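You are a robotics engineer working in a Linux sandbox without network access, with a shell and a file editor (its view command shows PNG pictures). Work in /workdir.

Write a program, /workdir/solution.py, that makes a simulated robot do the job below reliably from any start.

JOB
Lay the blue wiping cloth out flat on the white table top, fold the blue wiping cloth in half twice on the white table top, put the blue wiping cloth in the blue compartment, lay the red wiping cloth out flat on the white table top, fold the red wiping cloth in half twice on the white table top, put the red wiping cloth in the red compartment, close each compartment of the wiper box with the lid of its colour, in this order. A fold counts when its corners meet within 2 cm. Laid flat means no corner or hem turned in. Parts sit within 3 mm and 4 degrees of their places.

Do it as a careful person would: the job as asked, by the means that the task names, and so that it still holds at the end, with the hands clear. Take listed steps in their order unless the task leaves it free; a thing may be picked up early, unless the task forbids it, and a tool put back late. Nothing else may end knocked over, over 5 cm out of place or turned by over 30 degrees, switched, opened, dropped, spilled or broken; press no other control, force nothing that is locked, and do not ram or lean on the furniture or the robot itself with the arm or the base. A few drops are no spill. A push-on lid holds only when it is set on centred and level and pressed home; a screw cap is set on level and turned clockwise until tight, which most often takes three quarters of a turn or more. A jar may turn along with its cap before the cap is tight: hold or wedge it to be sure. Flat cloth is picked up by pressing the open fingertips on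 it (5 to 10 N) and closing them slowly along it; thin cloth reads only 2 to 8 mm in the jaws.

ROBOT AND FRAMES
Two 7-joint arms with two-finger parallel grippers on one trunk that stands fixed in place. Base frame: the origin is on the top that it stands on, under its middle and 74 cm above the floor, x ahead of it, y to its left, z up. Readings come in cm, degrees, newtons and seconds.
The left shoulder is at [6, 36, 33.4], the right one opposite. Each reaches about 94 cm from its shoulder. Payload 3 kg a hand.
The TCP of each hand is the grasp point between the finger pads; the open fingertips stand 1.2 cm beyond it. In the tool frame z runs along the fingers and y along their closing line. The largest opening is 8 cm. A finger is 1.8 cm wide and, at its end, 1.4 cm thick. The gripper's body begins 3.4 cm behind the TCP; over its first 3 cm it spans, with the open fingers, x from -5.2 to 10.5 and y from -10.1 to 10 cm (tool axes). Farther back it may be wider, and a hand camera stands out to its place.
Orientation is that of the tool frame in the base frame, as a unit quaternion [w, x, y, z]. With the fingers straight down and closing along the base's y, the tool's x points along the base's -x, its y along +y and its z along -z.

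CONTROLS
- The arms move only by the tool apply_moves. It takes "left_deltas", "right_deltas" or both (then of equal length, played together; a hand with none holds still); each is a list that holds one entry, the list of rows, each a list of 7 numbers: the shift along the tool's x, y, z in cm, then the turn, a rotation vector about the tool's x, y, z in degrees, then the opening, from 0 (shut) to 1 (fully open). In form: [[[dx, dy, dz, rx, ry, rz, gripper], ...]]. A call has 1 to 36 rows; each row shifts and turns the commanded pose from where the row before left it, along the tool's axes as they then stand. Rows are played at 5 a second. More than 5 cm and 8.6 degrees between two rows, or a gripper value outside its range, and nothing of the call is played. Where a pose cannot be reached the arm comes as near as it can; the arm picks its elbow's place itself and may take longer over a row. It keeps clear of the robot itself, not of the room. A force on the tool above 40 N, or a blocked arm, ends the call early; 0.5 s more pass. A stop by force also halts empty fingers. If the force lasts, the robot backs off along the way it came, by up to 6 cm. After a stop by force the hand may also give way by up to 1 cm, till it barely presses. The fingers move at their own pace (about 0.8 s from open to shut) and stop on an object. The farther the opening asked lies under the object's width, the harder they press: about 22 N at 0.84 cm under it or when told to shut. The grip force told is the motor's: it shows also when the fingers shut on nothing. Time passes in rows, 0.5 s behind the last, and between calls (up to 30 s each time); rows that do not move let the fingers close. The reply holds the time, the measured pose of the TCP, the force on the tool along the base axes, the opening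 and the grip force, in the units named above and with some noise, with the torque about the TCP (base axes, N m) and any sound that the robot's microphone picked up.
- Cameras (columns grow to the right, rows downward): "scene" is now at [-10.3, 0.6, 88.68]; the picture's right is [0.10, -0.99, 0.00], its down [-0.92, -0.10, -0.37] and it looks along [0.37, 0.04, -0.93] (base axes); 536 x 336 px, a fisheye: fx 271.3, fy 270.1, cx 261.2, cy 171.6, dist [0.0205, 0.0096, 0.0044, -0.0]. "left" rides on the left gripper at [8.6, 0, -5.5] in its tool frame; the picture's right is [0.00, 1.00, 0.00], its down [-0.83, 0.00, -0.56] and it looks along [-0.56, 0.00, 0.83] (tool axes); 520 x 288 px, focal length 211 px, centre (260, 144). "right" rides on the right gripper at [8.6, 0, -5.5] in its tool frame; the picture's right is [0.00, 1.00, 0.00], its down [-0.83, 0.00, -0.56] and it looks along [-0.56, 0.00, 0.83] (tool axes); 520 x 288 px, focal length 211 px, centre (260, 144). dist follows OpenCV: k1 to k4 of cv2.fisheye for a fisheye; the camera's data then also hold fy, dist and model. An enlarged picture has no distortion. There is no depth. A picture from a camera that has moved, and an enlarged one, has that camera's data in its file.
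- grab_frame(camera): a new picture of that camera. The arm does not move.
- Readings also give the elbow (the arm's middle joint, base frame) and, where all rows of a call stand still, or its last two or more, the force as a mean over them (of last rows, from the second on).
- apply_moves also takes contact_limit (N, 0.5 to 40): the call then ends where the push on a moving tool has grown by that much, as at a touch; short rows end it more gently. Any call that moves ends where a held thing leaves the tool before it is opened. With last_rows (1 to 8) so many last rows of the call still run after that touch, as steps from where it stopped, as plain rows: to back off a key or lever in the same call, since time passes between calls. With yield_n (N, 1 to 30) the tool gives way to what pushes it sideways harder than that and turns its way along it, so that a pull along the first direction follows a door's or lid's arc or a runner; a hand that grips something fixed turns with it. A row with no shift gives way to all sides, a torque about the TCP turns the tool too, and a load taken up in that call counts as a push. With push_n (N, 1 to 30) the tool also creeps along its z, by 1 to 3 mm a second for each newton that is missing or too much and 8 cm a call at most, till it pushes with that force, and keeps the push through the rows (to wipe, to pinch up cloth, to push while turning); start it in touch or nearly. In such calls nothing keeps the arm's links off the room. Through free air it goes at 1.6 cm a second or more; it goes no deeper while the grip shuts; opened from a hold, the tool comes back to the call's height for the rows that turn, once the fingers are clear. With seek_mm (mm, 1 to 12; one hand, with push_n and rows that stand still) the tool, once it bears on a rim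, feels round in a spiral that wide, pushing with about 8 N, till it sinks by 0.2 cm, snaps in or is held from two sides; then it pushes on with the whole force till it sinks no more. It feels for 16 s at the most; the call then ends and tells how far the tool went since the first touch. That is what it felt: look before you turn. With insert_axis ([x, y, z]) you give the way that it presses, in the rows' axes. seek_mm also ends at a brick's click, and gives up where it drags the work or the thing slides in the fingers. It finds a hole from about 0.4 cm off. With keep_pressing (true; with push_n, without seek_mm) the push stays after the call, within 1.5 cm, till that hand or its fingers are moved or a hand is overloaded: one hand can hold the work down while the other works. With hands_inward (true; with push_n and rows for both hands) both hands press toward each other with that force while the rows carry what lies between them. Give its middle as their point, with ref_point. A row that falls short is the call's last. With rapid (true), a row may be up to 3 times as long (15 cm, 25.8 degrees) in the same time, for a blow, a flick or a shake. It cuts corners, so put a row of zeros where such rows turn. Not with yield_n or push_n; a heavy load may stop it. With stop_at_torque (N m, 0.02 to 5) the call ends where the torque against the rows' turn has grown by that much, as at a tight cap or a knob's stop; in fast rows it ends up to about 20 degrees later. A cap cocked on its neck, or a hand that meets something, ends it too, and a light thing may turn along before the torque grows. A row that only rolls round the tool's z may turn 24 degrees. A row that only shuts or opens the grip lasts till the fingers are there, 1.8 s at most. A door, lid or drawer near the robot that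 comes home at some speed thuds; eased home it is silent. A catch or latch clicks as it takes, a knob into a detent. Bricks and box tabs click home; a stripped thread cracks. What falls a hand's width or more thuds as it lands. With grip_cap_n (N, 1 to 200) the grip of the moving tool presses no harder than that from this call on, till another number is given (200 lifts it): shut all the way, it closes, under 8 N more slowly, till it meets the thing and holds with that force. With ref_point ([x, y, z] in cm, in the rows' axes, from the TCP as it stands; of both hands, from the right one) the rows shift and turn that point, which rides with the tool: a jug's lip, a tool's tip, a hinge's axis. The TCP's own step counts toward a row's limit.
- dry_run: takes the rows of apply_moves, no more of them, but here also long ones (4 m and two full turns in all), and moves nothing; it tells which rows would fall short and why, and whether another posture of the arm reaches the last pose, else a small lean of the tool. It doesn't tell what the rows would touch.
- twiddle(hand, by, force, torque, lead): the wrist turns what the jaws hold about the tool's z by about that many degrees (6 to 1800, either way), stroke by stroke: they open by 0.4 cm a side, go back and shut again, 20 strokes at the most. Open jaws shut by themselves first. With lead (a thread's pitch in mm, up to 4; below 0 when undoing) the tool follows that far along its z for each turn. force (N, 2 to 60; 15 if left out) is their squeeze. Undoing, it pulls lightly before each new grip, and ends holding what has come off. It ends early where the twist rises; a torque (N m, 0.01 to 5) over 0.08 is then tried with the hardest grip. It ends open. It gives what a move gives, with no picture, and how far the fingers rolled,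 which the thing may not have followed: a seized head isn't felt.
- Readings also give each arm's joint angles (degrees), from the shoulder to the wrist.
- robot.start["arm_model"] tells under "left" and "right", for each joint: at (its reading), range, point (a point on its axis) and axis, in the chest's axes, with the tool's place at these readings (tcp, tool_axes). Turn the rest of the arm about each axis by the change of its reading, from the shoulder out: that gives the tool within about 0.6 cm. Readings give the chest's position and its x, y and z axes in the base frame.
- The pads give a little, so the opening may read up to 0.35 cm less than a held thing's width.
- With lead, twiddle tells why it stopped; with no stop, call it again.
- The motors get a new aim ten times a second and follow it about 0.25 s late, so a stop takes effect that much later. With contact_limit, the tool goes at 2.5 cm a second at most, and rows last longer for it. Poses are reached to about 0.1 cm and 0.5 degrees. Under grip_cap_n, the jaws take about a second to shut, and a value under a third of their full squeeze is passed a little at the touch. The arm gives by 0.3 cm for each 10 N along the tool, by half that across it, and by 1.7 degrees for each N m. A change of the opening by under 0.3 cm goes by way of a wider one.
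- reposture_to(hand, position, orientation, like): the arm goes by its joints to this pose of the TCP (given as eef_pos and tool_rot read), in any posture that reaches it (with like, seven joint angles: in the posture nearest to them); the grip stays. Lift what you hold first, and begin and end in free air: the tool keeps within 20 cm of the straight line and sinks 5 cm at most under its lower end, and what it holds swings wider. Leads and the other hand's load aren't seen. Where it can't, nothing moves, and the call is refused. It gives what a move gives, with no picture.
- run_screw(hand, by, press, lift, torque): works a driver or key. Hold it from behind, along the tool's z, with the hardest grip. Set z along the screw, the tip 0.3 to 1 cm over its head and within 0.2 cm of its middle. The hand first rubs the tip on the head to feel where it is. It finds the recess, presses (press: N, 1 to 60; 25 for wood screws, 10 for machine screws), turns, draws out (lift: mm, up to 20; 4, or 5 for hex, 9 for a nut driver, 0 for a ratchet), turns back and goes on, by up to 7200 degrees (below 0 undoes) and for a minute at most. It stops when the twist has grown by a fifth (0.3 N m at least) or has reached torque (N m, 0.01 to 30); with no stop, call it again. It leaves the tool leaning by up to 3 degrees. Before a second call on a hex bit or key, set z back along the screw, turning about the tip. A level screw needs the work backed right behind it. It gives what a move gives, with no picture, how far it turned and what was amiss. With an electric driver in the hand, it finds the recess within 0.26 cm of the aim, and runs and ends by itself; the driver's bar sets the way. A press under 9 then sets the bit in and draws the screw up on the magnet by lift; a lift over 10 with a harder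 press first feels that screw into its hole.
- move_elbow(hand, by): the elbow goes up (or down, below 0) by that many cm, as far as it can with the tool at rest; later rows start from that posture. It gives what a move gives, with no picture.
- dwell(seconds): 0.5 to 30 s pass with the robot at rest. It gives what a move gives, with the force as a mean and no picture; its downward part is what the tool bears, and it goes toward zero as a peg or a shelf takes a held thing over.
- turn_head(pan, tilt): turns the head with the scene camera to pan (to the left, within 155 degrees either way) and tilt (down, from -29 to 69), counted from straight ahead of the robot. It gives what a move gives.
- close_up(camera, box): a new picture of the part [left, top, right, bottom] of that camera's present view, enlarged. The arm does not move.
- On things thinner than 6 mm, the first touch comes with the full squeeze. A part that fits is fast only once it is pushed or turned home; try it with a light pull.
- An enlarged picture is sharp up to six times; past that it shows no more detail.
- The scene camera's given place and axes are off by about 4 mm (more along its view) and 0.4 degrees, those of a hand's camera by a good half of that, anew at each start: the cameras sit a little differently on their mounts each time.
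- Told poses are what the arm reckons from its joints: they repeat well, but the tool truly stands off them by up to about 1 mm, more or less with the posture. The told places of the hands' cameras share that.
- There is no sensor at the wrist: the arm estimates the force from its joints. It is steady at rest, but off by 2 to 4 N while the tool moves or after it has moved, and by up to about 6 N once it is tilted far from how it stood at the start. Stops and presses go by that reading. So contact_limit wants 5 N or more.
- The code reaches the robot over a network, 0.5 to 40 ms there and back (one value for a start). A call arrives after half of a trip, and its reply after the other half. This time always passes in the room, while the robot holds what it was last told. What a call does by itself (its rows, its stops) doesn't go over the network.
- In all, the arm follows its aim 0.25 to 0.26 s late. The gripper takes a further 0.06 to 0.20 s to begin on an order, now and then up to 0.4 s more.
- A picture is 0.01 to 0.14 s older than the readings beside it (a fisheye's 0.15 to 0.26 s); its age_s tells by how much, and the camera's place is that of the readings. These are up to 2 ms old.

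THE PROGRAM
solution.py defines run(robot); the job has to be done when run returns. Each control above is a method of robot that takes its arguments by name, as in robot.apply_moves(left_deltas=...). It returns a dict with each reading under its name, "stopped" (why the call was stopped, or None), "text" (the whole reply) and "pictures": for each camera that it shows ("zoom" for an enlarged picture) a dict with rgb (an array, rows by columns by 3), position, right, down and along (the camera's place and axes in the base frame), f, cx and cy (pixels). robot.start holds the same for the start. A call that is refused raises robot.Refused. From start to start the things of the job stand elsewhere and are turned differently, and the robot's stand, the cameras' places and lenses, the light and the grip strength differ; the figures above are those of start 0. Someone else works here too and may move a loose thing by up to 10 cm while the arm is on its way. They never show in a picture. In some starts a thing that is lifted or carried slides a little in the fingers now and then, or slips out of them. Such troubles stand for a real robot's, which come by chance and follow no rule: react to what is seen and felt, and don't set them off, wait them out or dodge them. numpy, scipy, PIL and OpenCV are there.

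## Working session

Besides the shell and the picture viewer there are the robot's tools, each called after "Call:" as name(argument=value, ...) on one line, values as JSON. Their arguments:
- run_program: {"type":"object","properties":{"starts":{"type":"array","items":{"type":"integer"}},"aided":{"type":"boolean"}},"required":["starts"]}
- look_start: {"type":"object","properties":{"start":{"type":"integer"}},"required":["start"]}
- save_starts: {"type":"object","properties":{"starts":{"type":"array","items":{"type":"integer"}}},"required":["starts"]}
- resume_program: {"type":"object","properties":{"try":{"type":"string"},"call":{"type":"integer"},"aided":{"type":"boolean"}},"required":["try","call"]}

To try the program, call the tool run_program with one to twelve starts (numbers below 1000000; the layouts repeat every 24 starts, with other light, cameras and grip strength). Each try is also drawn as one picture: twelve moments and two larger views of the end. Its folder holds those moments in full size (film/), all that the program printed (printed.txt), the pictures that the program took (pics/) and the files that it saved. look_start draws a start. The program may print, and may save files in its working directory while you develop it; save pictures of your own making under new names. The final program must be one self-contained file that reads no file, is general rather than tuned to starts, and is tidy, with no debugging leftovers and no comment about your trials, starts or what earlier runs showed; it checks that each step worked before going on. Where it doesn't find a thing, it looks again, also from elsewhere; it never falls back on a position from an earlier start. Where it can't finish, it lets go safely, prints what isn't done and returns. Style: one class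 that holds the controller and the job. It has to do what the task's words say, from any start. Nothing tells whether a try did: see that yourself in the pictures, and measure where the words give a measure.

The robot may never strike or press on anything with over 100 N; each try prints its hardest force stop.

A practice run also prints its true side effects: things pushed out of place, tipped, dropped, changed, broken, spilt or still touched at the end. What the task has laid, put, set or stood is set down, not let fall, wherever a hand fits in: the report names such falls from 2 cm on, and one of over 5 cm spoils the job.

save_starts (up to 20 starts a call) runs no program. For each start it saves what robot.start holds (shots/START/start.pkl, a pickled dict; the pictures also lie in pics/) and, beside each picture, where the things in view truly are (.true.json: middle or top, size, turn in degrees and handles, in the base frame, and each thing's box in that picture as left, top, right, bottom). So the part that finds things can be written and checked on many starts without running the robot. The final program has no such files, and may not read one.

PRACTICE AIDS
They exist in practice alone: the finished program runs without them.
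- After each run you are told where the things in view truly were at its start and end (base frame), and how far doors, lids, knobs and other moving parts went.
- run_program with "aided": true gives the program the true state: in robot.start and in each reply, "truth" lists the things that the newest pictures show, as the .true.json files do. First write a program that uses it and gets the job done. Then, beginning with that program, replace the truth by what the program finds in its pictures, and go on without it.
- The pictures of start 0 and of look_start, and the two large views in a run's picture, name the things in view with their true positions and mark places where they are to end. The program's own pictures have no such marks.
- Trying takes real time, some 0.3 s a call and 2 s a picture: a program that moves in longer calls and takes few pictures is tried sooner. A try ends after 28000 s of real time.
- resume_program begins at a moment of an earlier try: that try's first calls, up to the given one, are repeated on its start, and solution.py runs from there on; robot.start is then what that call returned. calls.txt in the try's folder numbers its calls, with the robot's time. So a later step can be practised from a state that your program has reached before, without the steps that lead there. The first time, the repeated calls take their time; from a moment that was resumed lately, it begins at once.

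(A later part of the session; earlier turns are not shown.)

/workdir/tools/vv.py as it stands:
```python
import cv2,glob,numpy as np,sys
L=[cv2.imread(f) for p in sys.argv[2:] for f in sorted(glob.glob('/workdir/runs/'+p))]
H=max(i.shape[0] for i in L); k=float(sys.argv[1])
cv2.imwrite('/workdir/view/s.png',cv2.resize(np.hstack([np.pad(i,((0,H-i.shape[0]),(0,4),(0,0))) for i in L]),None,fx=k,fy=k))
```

Call:
run_program(starts=[4008,4009,4010,4011,4012,4013,4014,4015,4016,4017,4018,4019], aided=true)

```text
start 4008: the program ran to its end; ended at 805 s after 400 calls; force stops 2, the hardest at 40 N; side effects: wiper red is still touched; picture: runs/094_start4008/film.png
truly, at the start (base frame, cm): blue wiping cloth middle [46.9, -17.3, 1.9], its own corners [[46.6, -18.5, 0.1], [41.3, -10.6, 3.7], [46.6, -20.6, 1.6], [55.2, -24.3, 0.1]], 28% lying open; white table top top [19.5, 11.0, 0.0], turned 90.0 degrees; blue compartment top [48.3, 39.0, 0.4], turned 90.0 degrees; red wiping cloth middle [22.7, -24.1, 1.6], its own corners [[20.0, -35.4, 0.1], [25.0, -26.3, 0.1], [32.9, -14.7, 0.9], [12.3, -24.8, 0.1]], 31% lying open; red compartment top [28.7, 39.0, 0.4], turned 90.0 degrees; blue lid middle [23.8, 61.9, 1.8], turned -89.0 degrees; red lid middle [47.1, 64.1, 1.8], turned 87.0 degrees; wiper box middle [38.5, 39.0, 2.5], turned 90.0 degrees
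truly, at the end (base frame, cm): blue wiping cloth middle [48.1, 38.0, 0.8], its own corners [[41.6, 30.4, 0.7], [41.6, 30.6, 0.5], [42.2, 30.2, 1.6], [42.5, 30.1, 0.9]], 26% lying open; white table top top [19.5, 11.0, 0.0], turned 90.0 degrees; blue compartment top [48.3, 39.0, 0.4], turned 90.0 degrees; red wiping cloth middle [45.8, 19.4, 24.8], its own corners [[41.2, 21.8, 9.5], [42.8, 11.7, 32.4], [49.4, 10.0, 34.3], [41.8, 20.7, 9.7]], 11% lying open; red compartment top [28.7, 39.0, 0.4], turned 90.0 degrees; blue lid middle [23.8, 61.9, 1.8], turned -89.0 degrees; red lid middle [47.1, 64.1, 1.8], turned 87.0 degrees; wiper box middle [38.5, 39.0, 2.5], turned 90.0 degrees

start 4009: the program ran to its end; ended at 658 s after 335 calls; force stops 5, the hardest at 40 N; side effects: none; picture: runs/094_start4009/film.png
truly, at the start (base frame, cm): blue wiping cloth middle [51.4, -15.1, 1.9], its own corners [[49.2, -16.6, 0.1], [44.0, -8.7, 3.9], [46.9, -15.3, 5.4], [61.7, -17.9, 0.1]], 24% lying open; white table top top [19.5, 11.0, 0.0], turned 90.0 degrees; blue compartment top [48.3, 39.0, 0.4], turned 90.0 degrees; red wiping cloth middle [23.0, -21.0, 1.5], its own corners [[28.2, -31.5, 0.1], [26.8, -21.5, 0.1], [27.2, -8.1, 0.1], [13.8, -19.2, 0.1]], 33% lying open; red compartment top [28.7, 39.0, 0.4], turned 90.0 degrees; blue lid middle [25.6, 62.5, 1.8], turned 88.0 degrees; red lid middle [50.6, 64.0, 1.8], turned 90.0 degrees
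truly, at the end (base frame, cm): white table top top [19.5, 11.0, 0.0], turned 90.0 degrees; red wiping cloth middle [28.2, 38.3, 0.8], its own corners [[22.0, 30.6, 1.4], [22.1, 30.6, 0.9], [21.6, 30.6, 0.9], [21.8, 31.2, 0.5]], 26% lying open; blue lid middle [48.4, 39.0, 6.1], turned 90.0 degrees; red lid middle [28.6, 39.0, 6.1], turned 90.0 degrees; wiper box middle [38.5, 39.0, 2.5], turned 90.0 degrees

start 4010: the program ran to its end; ended at 734 s after 352 calls; force stops 0; side effects: none; picture: runs/094_start4010/film.png
truly, at the start (base frame, cm): blue wiping cloth middle [49.1, -14.5, 1.8], its own corners [[47.5, -16.9, 0.1], [41.6, -11.1, 3.1], [47.3, -19.9, 2.8], [58.6, -18.5, 0.1]], 23% lying open; white table top top [19.5, 11.0, 0.0], turned 90.0 degrees; blue compartment top [48.3, 39.0, 0.4], turned 90.0 degrees; red wiping cloth middle [25.4, -19.8, 1.7], its own corners [[23.8, -28.5, 0.1], [27.9, -21.3, 0.1], [33.6, -8.3, 0.1], [16.9, -22.9, 0.1]], 29% lying open; red compartment top [28.7, 39.0, 0.4], turned 90.0 degrees; blue lid middle [22.4, 62.9, 1.8], turned -64.0 degrees; red lid middle [49.2, 63.2, 1.8], turned 92.0 degrees
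truly, at the end (base frame, cm): white table top top [19.5, 11.0, 0.0], turned 90.0 degrees; red wiping cloth middle [28.3, 39.0, 1.0], its own corners [[21.3, 32.1, 0.5], [21.7, 32.1, 1.2], [21.5, 31.7, 1.0], [21.5, 32.2, 0.9]], 25% lying open; blue lid middle [48.3, 38.9, 6.1], turned -90.0 degrees; red lid middle [28.7, 38.9, 6.1], turned 90.0 degrees; wiper box middle [38.5, 39.0, 2.5], turned 90.0 degrees

start 4011: the program ran to its end; ended at 679 s after 352 calls; force stops 3, the hardest at 57 N; side effects: none; picture: runs/094_start4011/film.png
truly, at the start (base frame, cm): blue wiping cloth middle [48.5, -15.3, 1.8], its own corners [[47.1, -16.9, 0.1], [41.3, -9.3, 3.0], [44.9, -18.1, 5.2], [58.4, -21.1, 0.1]], 25% lying open; white table top top [19.5, 11.0, 0.0], turned 90.0 degrees; blue compartment top [48.3, 39.0, 0.4], turned 90.0 degrees; red wiping cloth middle [22.5, -16.7, 1.5], its own corners [[23.2, -27.4, 0.1], [26.2, -18.1, 0.1], [31.3, -6.5, 0.1], [14.7, -11.4, 0.1]], 32% lying open; red compartment top [28.7, 39.0, 0.4], turned 90.0 degrees; blue lid middle [14.7, 65.6, 1.8], turned 129.0 degrees; red lid middle [48.7, 61.6, 1.8], turned 94.0 degrees
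truly, at the end (base frame, cm): white table top top [19.5, 11.0, 0.0], turned 90.0 degrees; red wiping cloth middle [28.7, 39.0, 0.9], its own corners [[23.0, 30.5, 0.5], [23.5, 31.3, 1.5], [23.2, 31.5, 1.3], [23.2, 30.7, 0.7]], 26% lying open; blue lid middle [48.3, 38.9, 6.1], turned 90.0 degrees; red lid middle [28.7, 38.9, 6.1], turned 90.0 degrees; wiper box middle [38.5, 39.0, 2.5], turned 90.0 degrees

start 4012: the program ran to its end; ended at 720 s after 359 calls; force stops 3, the hardest at 40 N; side effects: none; picture: runs/094_start4012/film.png
truly, at the start (base frame, cm): blue wiping cloth middle [47.4, -18.2, 1.9], its own corners [[46.9, -18.7, 0.1], [42.6, -7.7, 0.1], [44.3, -19.0, 5.0], [56.2, -20.0, 0.1]], 26% lying open; white table top top [19.5, 11.0, 0.0], turned 90.0 degrees; blue compartment top [48.3, 39.0, 0.4], turned 90.0 degrees; red wiping cloth middle [23.4, -16.2, 1.4], its own corners [[23.9, -26.3, 0.1], [26.5, -17.5, 0.1], [29.5, -3.4, 0.1], [12.9, -19.6, 0.1]], 32% lying open; red compartment top [28.7, 39.0, 0.4], turned 90.0 degrees; blue lid middle [15.4, 62.7, 1.8], turned 20.0 degrees; red lid middle [43.4, 73.7, 1.8], turned -37.0 degrees
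truly, at the end (base frame, cm): white table top top [19.5, 11.0, 0.0], turned 90.0 degrees; red wiping cloth middle [28.2, 37.6, 0.8], its own corners [[21.8, 30.3, 1.4], [21.7, 30.0, 1.1], [21.6, 30.3, 0.8], [21.4, 30.6, 0.7]], 26% lying open; blue lid middle [48.3, 39.0, 6.1], turned -90.0 degrees; red lid middle [28.7, 39.0, 6.1], turned -90.0 degrees; wiper box middle [38.5, 39.0, 2.5], turned 90.0 degrees

start 4013: the program ran to its end; ended at 635 s after 315 calls; force stops 1, the hardest at 40 N; side effects: none; picture: runs/094_start4013/film.png
truly, at the start (base frame, cm): blue wiping cloth middle [50.5, -17.9, 1.8], its own corners [[48.8, -20.2, 0.1], [44.2, -11.9, 3.0], [48.5, -23.0, 1.6], [57.5, -23.9, 0.1]], 25% lying open; white table top top [19.5, 11.0, 0.0], turned 90.0 degrees; blue compartment top [48.3, 39.0, 0.4], turned 90.0 degrees; red wiping cloth middle [19.1, -20.8, 1.6], its own corners [[22.1, -32.5, 0.4], [21.9, -22.6, 0.1], [26.1, -8.3, 0.1], [9.3, -20.6, 0.1]], 32% lying open; red compartment top [28.7, 39.0, 0.4], turned 90.0 degrees; blue lid middle [17.1, 61.6, 1.8], turned 88.0 degrees; red lid middle [49.9, 61.5, 1.8], turned -95.0 degrees
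truly, at the end (base frame, cm): white table top top [19.5, 11.0, 0.0], turned 90.0 degrees; red wiping cloth middle [28.2, 38.8, 0.8], its own corners [[22.0, 30.8, 0.9], [22.4, 31.2, 2.1], [21.3, 31.8, 0.7], [21.6, 31.6, 0.9]], 26% lying open; blue lid middle [48.3, 38.9, 6.1], turned 90.0 degrees; red lid middle [28.8, 38.9, 6.1], turned -90.0 degrees; wiper box middle [38.5, 39.0, 2.5], turned 90.0 degrees

start 4014: the program ran to its end; ended at 803 s after 389 calls; force stops 0; side effects: none; picture: runs/094_start4014/film.png
truly, at the start (base frame, cm): blue wiping cloth middle [49.0, -28.7, 1.8], its own corners [[47.3, -29.2, 0.1], [47.6, -16.2, 0.1], [45.3, -31.6, 4.7], [56.8, -34.7, 0.1]], 30% lying open; white table top top [19.5, 11.0, 0.0], turned 90.0 degrees; blue compartment top [48.3, 39.0, 0.4], turned 90.0 degrees; red wiping cloth middle [26.1, -18.3, 1.4], its own corners [[24.0, -28.7, 0.1], [28.4, -20.6, 0.1], [35.6, -7.5, 0.1], [16.6, -20.6, 0.2]], 31% lying open; red compartment top [28.7, 39.0, 0.4], turned 90.0 degrees; blue lid middle [24.6, 59.6, 1.8], turned 90.0 degrees; red lid middle [47.2, 62.6, 1.8], turned 76.0 degrees; wiper box middle [38.5, 39.0, 2.5], turned 90.0 degrees
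truly, at the end (base frame, cm): blue wiping cloth middle [48.1, 39.0, 0.9], its own corners [[41.6, 31.6, 0.5], [41.7, 31.6, 1.4], [41.7, 31.5, 1.6], [41.5, 31.9, 1.7]], 25% lying open; white table top top [19.5, 11.0, 0.0], turned 90.0 degrees; blue compartment top [48.3, 39.0, 0.4], turned 90.0 degrees; red wiping cloth middle [40.4, -1.3, 0.9], its own corners [[55.9, 1.9, 1.1], [30.3, -4.1, 0.8], [27.5, 7.1, 1.2], [48.7, 1.4, 0.2]], 37% lying open; red compartment top [28.7, 39.0, 0.4], turned 90.0 degrees; blue lid middle [24.6, 59.6, 1.8], turned 90.0 degrees; red lid middle [47.2, 62.6, 1.8], turned 76.0 degrees; wiper box middle [38.5, 39.0, 2.5], turned 90.0 degrees

start 4015: the program ran to its end; ended at 801 s after 413 calls; force stops 6, the hardest at 40 N; side effects: wiper red is still touched; picture: runs/094_start4015/film.png
truly, at the start (base frame, cm): blue wiping cloth middle [48.4, -18.8, 1.7], its own corners [[48.5, -18.3, 0.1], [43.3, -11.8, 2.5], [46.1, -21.9, 3.9], [55.1, -26.7, 0.1]], 23% lying open; white table top top [19.5, 11.0, 0.0], turned 90.0 degrees; blue compartment top [48.3, 39.0, 0.4], turned 90.0 degrees; red wiping cloth middle [25.3, -14.1, 1.6], its own corners [[24.2, -23.5, 0.1], [27.6, -15.6, 0.1], [33.2, -4.1, 1.4], [15.5, -16.0, 0.3]], 24% lying open; red compartment top [28.7, 39.0, 0.4], turned 90.0 degrees; blue lid middle [17.5, 63.5, 1.8], turned -13.0 degrees; red lid middle [49.3, 62.2, 1.8], turned 87.0 degrees
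truly, at the end (base frame, cm): blue wiping cloth middle [48.7, 40.8, 0.8], its own corners [[42.7, 32.8, 0.6], [42.6, 33.0, 0.5], [43.0, 32.7, 1.2], [43.1, 32.7, 1.0]], 26% lying open; white table top top [19.5, 11.0, 0.0], turned 90.0 degrees; blue compartment top [48.9, 42.0, 0.4], turned 94.0 degrees; red wiping cloth middle [54.3, 7.1, 0.8], its own corners [[45.0, 8.2, 1.5], [45.6, 8.5, 1.2], [44.9, 8.8, 0.3], [45.3, 8.6, 1.7]], 22% lying open; red compartment top [29.4, 40.6, 0.4], turned 94.0 degrees; red lid middle [49.3, 62.2, 1.8], turned 87.0 degrees; wiper box middle [39.2, 41.3, 2.5], turned 94.0 degrees

start 4016: the program ran to its end; ended at 782 s after 383 calls; force stops 0; side effects: none; picture: runs/094_start4016/film.png
truly, at the start (base frame, cm): blue wiping cloth middle [49.4, -22.5, 1.5], its own corners [[49.0, -22.1, 0.1], [46.5, -12.0, 0.1], [44.6, -23.9, 4.0], [59.6, -23.0, 0.1]], 26% lying open; white table top top [19.5, 11.0, 0.0], turned 90.0 degrees; blue compartment top [48.3, 39.0, 0.4], turned 90.0 degrees; red wiping cloth middle [23.2, -16.6, 1.7], its own corners [[28.0, -29.3, 2.1], [27.5, -17.7, 0.1], [28.5, -4.0, 0.1], [15.4, -14.8, 0.1]], 32% lying open; red compartment top [28.7, 39.0, 0.4], turned 90.0 degrees; blue lid middle [18.6, 61.5, 1.8], turned 81.0 degrees; red lid middle [43.3, 61.5, 1.8], turned 79.0 degrees
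truly, at the end (base frame, cm): white table top top [19.5, 11.0, 0.0], turned 90.0 degrees; red wiping cloth middle [28.2, 38.9, 0.8], its own corners [[21.6, 31.6, 1.4], [21.6, 31.7, 0.5], [21.5, 31.5, 0.9], [21.7, 31.5, 1.1]], 26% lying open; blue lid middle [48.3, 38.9, 6.1], turned 90.0 degrees; red lid middle [28.7, 39.0, 6.1], turned 90.0 degrees; wiper box middle [38.5, 39.0, 2.5], turned 90.0 degrees

start 4017: the program ran to its end; ended at 648 s after 330 calls; force stops 0; side effects: none; picture: runs/094_start4017/film.png
truly, at the start (base frame, cm): blue wiping cloth middle [50.2, -26.1, 1.7], its own corners [[49.1, -25.9, 0.1], [43.7, -20.5, 2.9], [46.5, -29.9, 2.8], [58.8, -31.2, 0.1]], 26% lying open; white table top top [19.5, 11.0, 0.0], turned 90.0 degrees; blue compartment top [48.3, 39.0, 0.4], turned 90.0 degrees; red wiping cloth middle [21.7, -18.7, 1.4], its own corners [[21.9, -28.8, 0.1], [24.4, -20.3, 0.1], [27.8, -5.5, 0.1], [11.6, -22.3, 0.1]], 33% lying open; red compartment top [28.7, 39.0, 0.4], turned 90.0 degrees; blue lid middle [18.3, 61.2, 1.8], turned 174.0 degrees; red lid middle [42.7, 61.8, 1.8], turned 80.0 degrees
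truly, at the end (base frame, cm): blue wiping cloth middle [48.3, 38.2, 0.9], its own corners [[42.3, 30.7, 1.5], [41.8, 30.8, 0.5], [41.7, 30.6, 0.7], [42.5, 30.6, 1.3]], 26% lying open; white table top top [19.5, 11.0, 0.0], turned 90.0 degrees; blue compartment top [48.3, 39.0, 0.4], turned 90.0 degrees; red wiping cloth middle [28.7, 38.4, 0.9], its own corners [[23.0, 30.2, 0.5], [23.0, 31.6, 1.3], [23.6, 29.9, 1.8], [23.1, 30.1, 0.9]], 26% lying open; red compartment top [28.7, 39.0, 0.4], turned 90.0 degrees; blue lid middle [26.7, 60.0, 4.3], turned 154.0 degrees; red lid middle [42.7, 61.8, 1.8], turned 80.0 degrees; wiper box middle [38.5, 39.0, 2.5], turned 90.0 degrees
Not done: close the blue compartment
Not done: close the red compartment
Not done: see that the blue lid still sits

start 4018: the program ran to its end; ended at 801 s after 471 calls; force stops 5, the hardest at 40 N; side effects: wiper blue is still touched; picture: runs/094_start4018/film.png
truly, at the start (base frame, cm): blue wiping cloth middle [51.0, -21.4, 1.7], its own corners [[49.7, -22.0, 0.1], [44.6, -13.9, 3.7], [49.7, -25.8, 2.6], [61.0, -27.6, 0.1]], 25% lying open; white table top top [19.5, 11.0, 0.0], turned 90.0 degrees; blue compartment top [48.3, 39.0, 0.4], turned 90.0 degrees; red wiping cloth middle [28.6, -22.0, 1.6], its own corners [[27.8, -31.8, 0.1], [30.9, -23.8, 0.1], [37.0, -11.1, 1.1], [18.5, -24.8, 0.1]], 29% lying open; red compartment top [28.7, 39.0, 0.4], turned 90.0 degrees; blue lid middle [19.6, 62.1, 1.8], turned -173.0 degrees; red lid middle [47.6, 71.6, 1.8], turned -130.0 degrees
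truly, at the end (base frame, cm): blue wiping cloth middle [54.1, 15.2, 0.9], its own corners [[45.1, 16.6, 0.9], [44.7, 16.3, 0.4], [44.5, 17.1, 0.2], [44.8, 17.1, 0.1]], 23% lying open; white table top top [19.5, 11.0, 0.0], turned 90.0 degrees; blue compartment top [48.3, 39.0, 0.4], turned 90.0 degrees; red wiping cloth middle [46.0, -46.9, 1.9], its own corners [[47.7, -49.0, 0.1], [53.5, -48.7, 1.5], [54.3, -47.4, 0.6], [38.2, -48.9, 0.1]], 23% lying open; red compartment top [28.7, 39.0, 0.4], turned 90.0 degrees; red lid middle [47.6, 71.6, 1.8], turned -130.0 degrees; wiper box middle [38.5, 39.0, 2.5], turned 90.0 degrees

start 4019: the program ran to its end; ended at 666 s after 314 calls; force stops 0; side effects: none; picture: runs/094_start4019/film.png
truly, at the start (base frame, cm): blue wiping cloth middle [50.4, -24.6, 1.9], its own corners [[49.1, -24.5, 0.1], [44.8, -18.0, 3.4], [50.8, -26.9, 2.5], [59.5, -29.7, 0.1]], 27% lying open; white table top top [19.5, 11.0, 0.0], turned 90.0 degrees; blue compartment top [48.3, 39.0, 0.4], turned 90.0 degrees; red wiping cloth middle [20.3, -21.5, 1.7], its own corners [[17.7, -31.0, 0.1], [22.4, -22.8, 0.1], [28.7, -10.1, 0.2], [12.5, -25.1, 0.1]], 29% lying open; red compartment top [28.7, 39.0, 0.4], turned 90.0 degrees; blue lid middle [23.4, 62.2, 1.8], turned -101.0 degrees; red lid middle [47.6, 62.0, 1.8], turned 0.0 degrees
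truly, at the end (base frame, cm): white table top top [19.5, 11.0, 0.0], turned 90.0 degrees; red wiping cloth middle [28.3, 38.8, 0.9], its own corners [[21.8, 31.4, 0.5], [22.0, 31.3, 0.7], [22.4, 31.2, 1.3], [22.3, 31.4, 1.6]], 25% lying open; blue lid middle [48.3, 39.1, 6.1], turned -90.0 degrees; red lid middle [28.7, 39.0, 6.1], turned -90.0 degrees; wiper box middle [38.5, 39.0, 2.5], turned 90.0 degrees
```

```bash
cd /workdir; python3 tools/sm.py 094; python3 tools/ps.py 094 | grep -v box | cut -c1-5,72-
```

```text
4008: 25 r 43 48 r clr 48 Hx 51 H 06:F1.4 st 07:F1.1 cor1.3(0.9) fold1 H 48 ST(1.5) fold2 [.28,.31] 10:P1.0/0.7(1.7) PADT(1.7) 24 PADT(1.7) BOXT(1.3)@287 15 r 15 18 r 16 l 19 r 28 l 43 H 24:F2.0 st 25:F1.3 H 26:F1.1 cor0.5(0.1) fold1 H 49 ST(1.1) fold2 [.28,.28] 29:P1.1/0.8(1.4) PADT(1.4) !force300 32:P1.3/0.9(1.4) PADT(1.4) 24 PADT(1.4) 24 PADT(1.4) 41:P1.4/0.8(1.4) PADT(1.4) !force350 44:P1.4/0.8(1.4) PADT(1.4) 47:P1.4/0.9(1.4) PADT(1.4) 50:P1.4/0.8(1.4) PADT(1.4) 53:P1.4/0.8(1.4) PADT(1.4) 56:P1.4/0.9(1.4) r
4009: 22 r clr 22 r 03:P2.9/5.6(31.6) l 50 H 81 !force76 !force77 !force78 !force79 !force80 H 06:F1.5 st 07:F1.2 cor0.6(0.1) fold1 H 47 ST(0.3) fold2 [.27,.27] 10:P0.8/0.4(1.0) PADT(1.0) 23 PADT(1.0) BOXT(1.2)@318 21 r 38 l 37 H 20:F6.6 H 21:F1.4 st 22:F1.2 cor0.5(0.1) fold1 H 48 ST(1.1) fold2 [.27,.27] 25:P0.8/0.4(1.1) PADT(1.1) 24 PADT(1.1) !reach287 BOXT(1.1)@596 lid !force309 blueOK@623 lid !force328 redOK@650 blueOK@653
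4010: 22 r clr 22 r 25 !left42 l 38 H 05:F1.6 st 06:F1.6 cor0.3(0.1) fold1 H 48 ST(0.4) fold2 [.27,.27] 09:P1.0/1.0(1.4) PADT(1.4) 25 PADT(1.4) 25 PADT(1.5) BOXT(1.6)@330 19 r 26 !left172 l 48 H 79 H 83 H 81 H 25:F0.7 cor0.3(0.1) fold1 H 49 ST(1.1) fold2 [.26,.26] 28:P0.8/0.8(1.3) PADT(1.3) 24 PADT(1.3) BOXT(0.8)@672 lid !force327 blueOK@701 lid !force346 redOK@728 blueOK@730
4011: 24 r clr 24 r 31 l 67 !left62 H 05:F0.8 cor0.6(0.2) fold1 H 49 ST(1.0) fold2 [.26,.26] 08:P1.1/0.8(1.3) PADT(1.3) 24 PADT(1.4) BOXT(0.9)@271 16 !left141 r 23 26 r 24 l 41 !force185 H 69 H 21:F1.6 st 22:F1.4 cor0.2(0.1) fold1 H 49 ST(0.8) fold2 [.26,.27] 25:P1.2/1.3(1.5) PADT(1.5) 25 PADT(1.5) 25 PADT(1.6) !force291 !force292 25 PADT(1.6) BOXT(1.4)@615 lid !force327 blueOK@646 lid !force346 redOK@673 blueOK@676
4012: 26 H 41 r clr 41 !left51 H 04:F10.0 !force69 !force70 !force71 H 05:F1.1 cor0.3(0.1) fold1 H 49 ST(0.8) fold2 [.29,.26] 08:P0.9/1.0(1.2) PADT(1.2) 25 PADT(1.1) BOXT(0.9)@291 23 r 28 l 41 !left178 H 45 H 76 H 85 H 86 H 22:F0.7 cor0.3(0.1) fold1 H 50 ST(1.2) fold2 [.29,.29] 25:P0.8/1.2(1.0) PADT(1.0) 25 PADF(0.9) BOXT(0.9)@650 lid !force334 blueOK@684 lid !force353 redOK@714 blueOK@716
4013: 23 r 31 l 45 r clr 45 H 54 !force78 H 06:F1.1 cor0.7(0.2) fold1 H 48 ST(0.4) fold2 [.26,.26] 09:P1.0/0.8(0.7) PADT(0.7) 23 PADT(0.7) BOXT(0.6)@324 20 r 32 l 49 H 19:F0.9 cor0.7(0.5) fold1 H 48 ST(1.3) fold2 [.29,.29] 22:P1.4/1.1(1.6) PADT(1.6) 23 PADT(1.6) BOXT(1.9)@552 lid lid !force290 blueOK@601 lid !force309 redOK@629 blueOK@631
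4014: 29 r 34 35 r clr 36 H 51 H 06:F2.2 st 07:F1.5 cor0.4(0.1) fold1 H 49 ST(0.6) fold2 [.27,.27] 10:P1.2/1.0(1.3) PADT(1.3) 13:P1.4/1.2(1.3) PADT(1.3) 16:P1.5/1.2(1.3) PADT(1.3) 19:P1.6/1.3(1.3) PADT(1.3) 22:P1.5/1.2(1.3) PADT(1.3) 25:P1.5/1.2(1.3) r 35 27:P2.9/6.1(29.3) H 54 H 29:F2.4 H 30:F1.2 cor0.5(0.1) fold1 H 50 ST(2.9) fold2 [.27,.3] 33:P1.0/1.0(1.6) PADF(1.6) 24 PADF(1.5) 24 PADF(1.5) BOXT(1.2)@655 18 r 31 l 45:P1.2/6.2(34.5) H 64 H !reach381 !reach382 35
4015: 22 r 34 38 r clr 38 H 05:F1.1 cor0.7(0.1) fold1 H 47 ST(0.8) fold2 [.27,.27] 08:P0.9/0.5(0.9) PADT(0.9) 24 PADT(0.9) BOXT(1.0)@239 17 r 45 l 44 !force157 !force158 H 18:F1.0 cor0.7(0.3) fold1 H 48 ST(1.1) fold2 [.31,.27] 21:P0.9/0.5(0.7) PADF(0.7) 24:P0.9/0.4(0.7) PADF(0.7) 27:P0.9/0.5(0.7) PADF(0.7) 30:P1.0/0.4(0.7) PADF(0.7) 33:P1.1/0.5(0.7) PADF(0.7) 36:P1.1/0.5(0.7) PADF(0.7) 39:P1.1/0.5(0.7) PADF(0.7) 42:P1.1/0.5(0.7) r 32 36 !left299 H 46 !force316 !force319 H 46 H 83 !force353 !force354 H !reach360 !reach361 48:F1.8 st 49:F1.2 cor1.2(1.1) fold1 H 47 ST(1.6) fold2 [.27,.27] 52:P1.0/1.0(1.5) PADT(1.5)
4016: 24 r 38 lx l 29 r clr 31 r 30 lx l 50 H 07:F1.1 cor0.8(0.4) fold1 H 47 ST(1.2) fold2 [.28,.28] 10:P0.9/0.9(1.3) PADT(1.3) 25 PADT(1.3) 25 PADT(1.3) BOXT(2.0)@378 19 r 21 l 22 rx r 31 l 40 H 25:F1.4 st 26:F0.9 cor0.4(0.1) fold1 H 48 ST(0.6) fold2 [.28,.28] 29:P0.7/0.8(1.0) PADT(1.0) 23 PADT(1.0) BOXT(0.9)@703 lid !force346 blueOK@732 lid lid !force377 redOK@776 blueOK@778
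4017: 25 r 33 l 64 !left49 r clr 64 H 05:F1.3 cor0.7(0.1) fold1 H 48 ST(0.8) fold2 [.26,.27] 08:P1.3/1.3(1.2) PADT(1.2) 24 PADF(1.2) 24 PADF(1.2) BOXT(1.1)@300 17 r 47 48 H 21:F10.6 H 22:F2.8 H 23:F1.3 cor0.2(0.1) fold1 H 48 ST(0.6) fold2 [.26,.26] 26:P1.1/0.7(1.0) PADT(1.0) 24 PADT(1.1) BOXT(1.9)@573 lid !left291 blueFAIL@642
4018: 23 r 26 l 39 r clr 40 H 43 r 43 l 53 H 08:F6.2 H 09:F1.2 cor0.6(0.1) fold1 H 48 ST(0.6) fold2 [.26,.26] 12:P1.4/1.2(1.0) PADF(1.0) 15:P1.9/1.3(1.0) PADF(1.0) 18:P2.0/1.3(0.9) PADF(0.9) 21:P2.1/1.4(1.0) PADF(1.0) !force208 24:P2.2/1.4(1.0) PADF(1.0) 27:P2.2/1.4(1.0) PADF(1.0) 30:P2.2/1.4(1.0) PADF(1.0) 33:P2.1/1.3(1.0) PADF(1.0) 36:P1.9/1.3(1.0) PADF(1.0) 39:P1.9/1.3(1.0) PADF(1.0) !force283 42:P1.9/1.4(1.0) PADF(1.0) 45:P1.9/1.4(1.0) PADF(1.0) 48:P1.9/1.3(1.0) PADF(1.0) 51:P1.9/1.3(1.0) PADF(1.0) !force333 54:P1.9/1.4(1.0) PADF(1.0) !force346 57:P1.9/1.4(1.0) PADF(1.0) 60:P1.9/1.4(1.0) PADF(1.0) 63:P1.9/1.4(1.0) PADF(1.0) !force383 66:P1.9/1.4(1.0) PADF(1.0) 69:P2.0/1.4(1.0) PADF(1.0) 72:P2.0/1.4(1.0) PADF(1.0) 75:P2.0/1.4(1.0) PADF(1.0) 78:P2.0/1.4(1.0) PADF(1.0) 81:P2.0/1.3(1.0) PADF(1.0) 84:P2.0/1.4(1.0) PADF(1.0)
4019: 25 r 35 l 43 r clr 44 H 05:F6.4 H 06:F1.3 cor0.8(0.1) fold1 H 48 ST(0.9) fold2 [.29,.29] 09:P0.9/0.8(1.3) PADT(1.3) 25 PADT(1.3) BOXT(1.1)@327 15 r 24 l 29 !block182 H 53 H 20:F1.1 cor1.0(0.4) fold1 H 48 ST(1.0) fold2 [.26,.26] 23:P1.1/0.6(1.1) PADT(1.1) 24 PADT(1.1) BOXT(1.2)@600 lid !force289 blueOK@629 lid !force308 redOK@660 blueOK@662

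4008 |x  0.1  0.0 -0.2 y -0.7 -0.8  0.1 z  1.7  0.6  0.2 T [7.2,7.3,7.5,7.5,93.6,3.1,-2.6,-0.7,0.1,1.7,1.8] 1.7
4008 |x  0.5  0.1  0.5 y -0.4 -0.6  0.0 z  1.4  1.3  1.0 T [6.8,7.3,7.7,7.2,93.9,1.8,-3.3,-0.9,-0.3,1.1,1.4] 1.4
4009 |x -0.3 -0.7 -0.2 y -0.2 -0.3  0.1 z  1.0  0.6  0.3 T [7.1,7.3,7.2,7.2,95.5,3.7,-2.4,-0.6,-0.4,1.0,1.2] 1.0
4009 |x -0.8 -0.6 -0.7 y -0.2 -0.4  0.1 z  0.9  0.6  0.4 T [7.2,7.2,7.3,7.2,96.7,-0.8,-2.5,-0.4,-0.2,0.8,0.9] 1.1
4010 |x  0.7  0.1  0.3 y -0.6 -0.4 -0.1 z  1.5  0.7  0.5 T [6.6,7.7,7.9,7.1,92.4,4.0,-2.6,-0.6,0.5,0.2,0.8] 1.4
4010 |x  0.9  0.1  0.7 y  0.0 -0.2 -0.1 z  1.0  0.8  0.8 T [6.8,7.3,7.7,7.3,95.0,1.3,-2.9,-0.6,0.8,0.7,1.2] 1.3
4011 |x  1.1  0.5  0.1 y -0.1  0.0  0.2 z  0.8  0.6  0.6 T [6.5,7.3,7.7,7.2,94.9,2.8,-3.1,-0.5,0.2,0.1,0.5] 1.3
4011 |x  0.9  0.4  0.8 y -0.5 -0.7 -0.1 z  1.2  1.0  0.2 T [6.4,7.8,8.2,7.2,91.1,4.2,-3.0,-0.6,-0.3,1.0,1.2] 1.5
4012 |x  0.7  0.7  0.0 y -0.4 -0.4  0.0 z  1.0  0.8  0.5 T [6.7,7.3,7.7,7.6,94.2,1.2,-3.2,-0.8,0.6,0.7,1.2] 1.2
4012 |x  0.0 -0.3 -0.1 y -0.3 -0.2 -0.1 z  1.3  0.8  0.4 T [7.0,7.3,7.2,7.2,95.2,-0.9,-3.2,-0.8,0.1,1.1,1.4] 1.0
4013 |x -0.3 -0.5 -0.4 y -0.3 -0.2  0.1 z  0.7  0.3  0.3 T [7.1,7.2,7.2,7.1,96.0,2.3,-2.1,-0.4,-0.4,0.7,0.9] 0.7
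4013 |x  0.4 -0.4  0.5 y -0.4 -0.4 -0.1 z  1.6  0.5  0.5 T [6.6,7.2,7.8,7.5,92.2,2.2,-3.2,0.0,0.8,1.4,1.7] 1.6
4014 |x  1.1  0.2  0.3 y -0.2 -0.3  0.2 z  0.7  0.4  0.4 T [6.4,7.8,7.8,7.0,92.7,7.3,-4.2,-0.7,0.4,0.3,0.9] 1.3
4014 |x  0.6  0.4  0.2 y -0.3 -0.4 -0.2 z  1.5  1.4  1.4 F [6.5,7.4,7.7,7.2,94.9,1.6,-3.0,-1.2,0.9,1.4,2.0] 1.6
4015 |x  0.2  0.1 -0.1 y -0.2 -0.6  0.0 z  1.0  0.6  0.3 T [7.1,7.3,7.5,7.6,94.3,0.4,-2.7,-0.9,0.8,0.8,1.4] 0.9
4015 |x -0.1 -0.2 -0.2 y -0.4 -0.5  0.1 z  0.7  0.4  0.3 F [7.4,7.3,7.2,7.7,93.9,2.7,-2.7,-0.8,0.5,0.5,1.0] 0.7
4015 |x  0.1 -0.2  0.4 y -0.4 -0.6 -0.6 z  1.7  1.6  1.3 T [6.7,7.4,7.3,7.4,95.8,1.2,-3.3,0.0,0.1,1.6,1.6] 1.5
4016 |x  0.0  0.2 -0.1 y -0.9 -1.0  0.2 z  1.2  0.6  0.6 T [6.9,7.4,7.7,7.5,92.8,1.0,-2.5,-1.0,-0.0,1.2,1.6] 1.3
4016 |x -0.3 -0.4 -0.3 y  0.1 -0.1  0.1 z  1.0  0.6  0.4 T [6.9,7.4,7.3,7.3,94.9,-3.4,-2.5,-0.9,1.0,0.9,1.6] 1.0
4017 |x -0.2 -0.2 -0.2 y -0.6 -1.0  0.1 z  1.0  0.8  0.3 T [6.9,7.7,8.1,7.2,89.1,-1.8,-2.4,-0.2,-0.7,0.8,1.1] 1.2
4017 |x  0.7 -0.2  0.4 y -0.3 -0.6  0.1 z  0.8  0.6  0.4 T [6.8,7.6,7.7,7.3,92.3,2.0,-3.0,-0.8,0.5,0.5,1.1] 1.0
4018 |x -0.5 -0.6 -0.3 y -0.7 -0.6  0.1 z  0.6  0.4  0.2 F [7.0,8.0,7.8,7.2,88.5,-2.0,-2.4,-0.4,-0.8,0.7,1.1] 1.0
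4019 |x -0.2 -0.2 -0.1 y -0.6 -0.7  0.0 z  1.4  0.5  0.4 T [7.0,7.3,7.2,7.3,94.6,-0.6,-2.6,-0.4,-0.4,1.0,1.1] 1.3
4019 |x  0.8  0.1  0.3 y  0.0 -0.5  0.0 z  0.8  0.6  0.3 T [6.7,7.3,7.7,7.2,94.3,-0.2,-3.2,-1.1,0.0,0.5,1.2] 1.1
```

```bash
cd /workdir && for s in 4008:276,312 4014:134,175 4015:205,240 4018:160,200; do n=${s%:*}; r=${s#*:}; echo == $n; awk -v a=${r%,*} -v b=${r#*,} '{k=substr($1,2)+0} k>=a&&k<=b' runs/094_start$n/log.txt | grep -E "app l \[[0-9.,-]*,[12]\.[0-9]*\]|>> pad|STOP" | sed 's/ open.*all/ /; s/ q .*//' | cut -c1-190; done; python3 tools/vv.py 0.9 '094*4008/v3[036]*pad*' '094*4014/v1[147]*pad*' '094*4015/v2[25]*pad*' '094*4018/v1[36]*pad*'
```

```text
== 4008
[282 620|1770] app l [62.62,1.68,1.96] F [-3.0,-1.0,5.0] w 0.28
[296 640|1838] >> pad True [6.8,7.3,7.7,7.2,93.9,1.8,-3.3,-0.9,-0.3,1.1,1.4]  1.4 [[43.9,2.9,0.1],[44.4,2.5,1.4],[44.0,2.3,1.3],[44.4,2.9,1.0]]
[298 643|1841] app l [50.41,-14.9,2.35] F [0.0,0.0,0.0] w 5.04
[299 651|1886] app l [56.05,2.92,1.25] F [-0.0,3.0,4.0] w 4.96
[300 652|1892] app l [55.97,2.44,1.24] F [-0.0,0.0,-0.0] w 4.96
[300 652|1892] >> STOP stopped in row 3 (left hand): the force on the tool passed its limit at 40 N (the readings
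[310 665|1918] >> pad True [6.8,7.3,7.7,7.2,93.3,12.8,0.8,-0.8,-0.4,1.0,1.4]  1.4 [[46.7,16.0,0.1],[47.3,15.6,1.3],[46.9,15.3,1.2],[47.2,16.0,1.1]]
[312 669|1922] app l [56.89,-0.14,2.41] F [0.0,-0.0,1.0] w 5.01
== 4014
[140 309|740] >> pad True [6.4,7.8,7.8,7.0,92.7,7.3,-4.2,-0.7,0.4,0.3,0.9]  1.3 [[42.4,2.6,0.1],[42.7,2.8,0.4],[42.6,2.3,0.4],[43.5,2.4,0.7]]
[142 312|743] app l [51.41,-14.49,2.3] F [0.0,0.0,0.0] w 5.01
[143 320|765] app l [55.91,4.44,1.29] F [1.0,-1.0,-0.0] w 5.01
[154 334|791] >> pad True [6.4,7.7,7.8,7.0,92.6,20.0,-0.2,-0.8,0.4,0.3,0.9]  1.3 [[45.1,17.4,0.1],[45.5,17.6,0.4],[45.4,17.1,0.4],[46.3,17.5,0.7]]
[156 338|794] app l [57.36,2.46,2.22] F [1.0,-0.0,1.0] w 5.04
[166 353|823] >> pad True [6.4,7.7,7.8,7.0,92.5,20.6,0.1,-0.7,0.2,0.3,0.8]  1.3 [[45.3,22.2,0.1],[45.7,22.4,0.4],[45.6,21.9,0.4],[46.5,22.3,0.7]]
[175 362|838] >> pad True [6.4,7.7,7.8,7.0,92.3,20.5,0.1,-0.7,0.3,0.3,0.8]  1.3 [[45.3,22.2,0.1],[45.7,22.4,0.4],[45.6,21.9,0.4],[46.5,22.3,0.7]]
== 4015
[206 403|1059] >> pad False [7.4,7.3,7.2,7.7,93.9,2.7,-2.7,-0.8,0.5,0.5,1.0]  0.7 [[44.2,0.5,0.3],[44.2,-0.1,0.4],[44.3,0.0,0.7],[44.4,0.4,0.1]]
[208 406|1062] app l [50.79,-17.01,2.3] F [1.0,0.0,1.0] w 5.0
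[219 428|1131] >> pad False [7.4,7.2,7.3,7.7,92.7,16.5,0.4,-0.8,0.5,0.5,1.1]  0.7 [[45.7,12.1,0.3],[46.0,11.5,0.4],[46.0,11.6,0.7],[46.0,12.0,0.1]]
[221 431|1135] app l [56.36,-3.48,2.22] F [0.0,-0.0,2.0] w 5.03
[222 436|1160] app l [55.35,3.16,2.98] F [0.0,0.0,0.0] w 5.03
[231 447|1182] >> pad False [7.4,7.3,7.4,7.7,92.6,16.9,0.6,-0.8,0.4,0.4,1.0]  0.7 [[45.9,16.2,0.3],[46.1,15.6,0.4],[46.1,15.7,0.7],[46.2,16.1,0.1]]
[233 450|1185] app l [56.73,0.68,2.28] F [0.0,1.0,0.0] w 4.96
[234 454|1209] app l [55.39,6.72,2.97] F [1.0,0.0,0.0] w 4.96
== 4018
[167 340|960] >> pad False [7.0,8.0,7.8,7.2,88.5,-2.0,-2.4,-0.4,-0.8,0.7,1.1]  1.0 [[45.1,1.5,0.6],[45.0,1.6,0.4],[45.3,2.3,0.2],[45.6,2.2,0.1]]
[169 343|964] app l [50.65,-16.35,2.26] F [2.0,-1.0,2.0] w 4.96
[180 363|1010] >> pad False [7.0,8.1,8.2,7.2,83.5,26.2,1.0,0.1,-0.7,0.8,1.1]  1.0 [[45.8,7.4,0.7],[45.6,7.4,0.4],[45.5,8.2,0.2],[45.8,8.2,0.1]]
[182 366|1013] app l [59.04,-5.79,2.25] F [2.0,1.0,3.0] w 5.02
[183 371|1025] app l [55.84,-1.16,2.98] F [2.0,0.0,0.0] w 5.02
[192 382|1044] >> pad False [7.0,8.0,8.2,7.2,84.1,27.8,1.0,0.2,-0.7,0.8,1.1]  0.9 [[45.8,7.5,0.7],[45.5,7.4,0.4],[45.4,8.2,0.2],[45.7,8.2,0.1]]
[194 385|1047] app l [59.45,-5.41,2.32] F [2.0,0.0,2.0] w 5.0
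[195 389|1058] app l [55.76,-0.93,2.92] F [3.0,-1.0,-1.0] w 5.0Traceback (most recent call last):
  File "/workdir/tools/vv.py", line 3, in <module>
    H=max(i.shape[0] for i in L); k=float(sys.argv[1])
ValueError: max() iterable argument is empty
```

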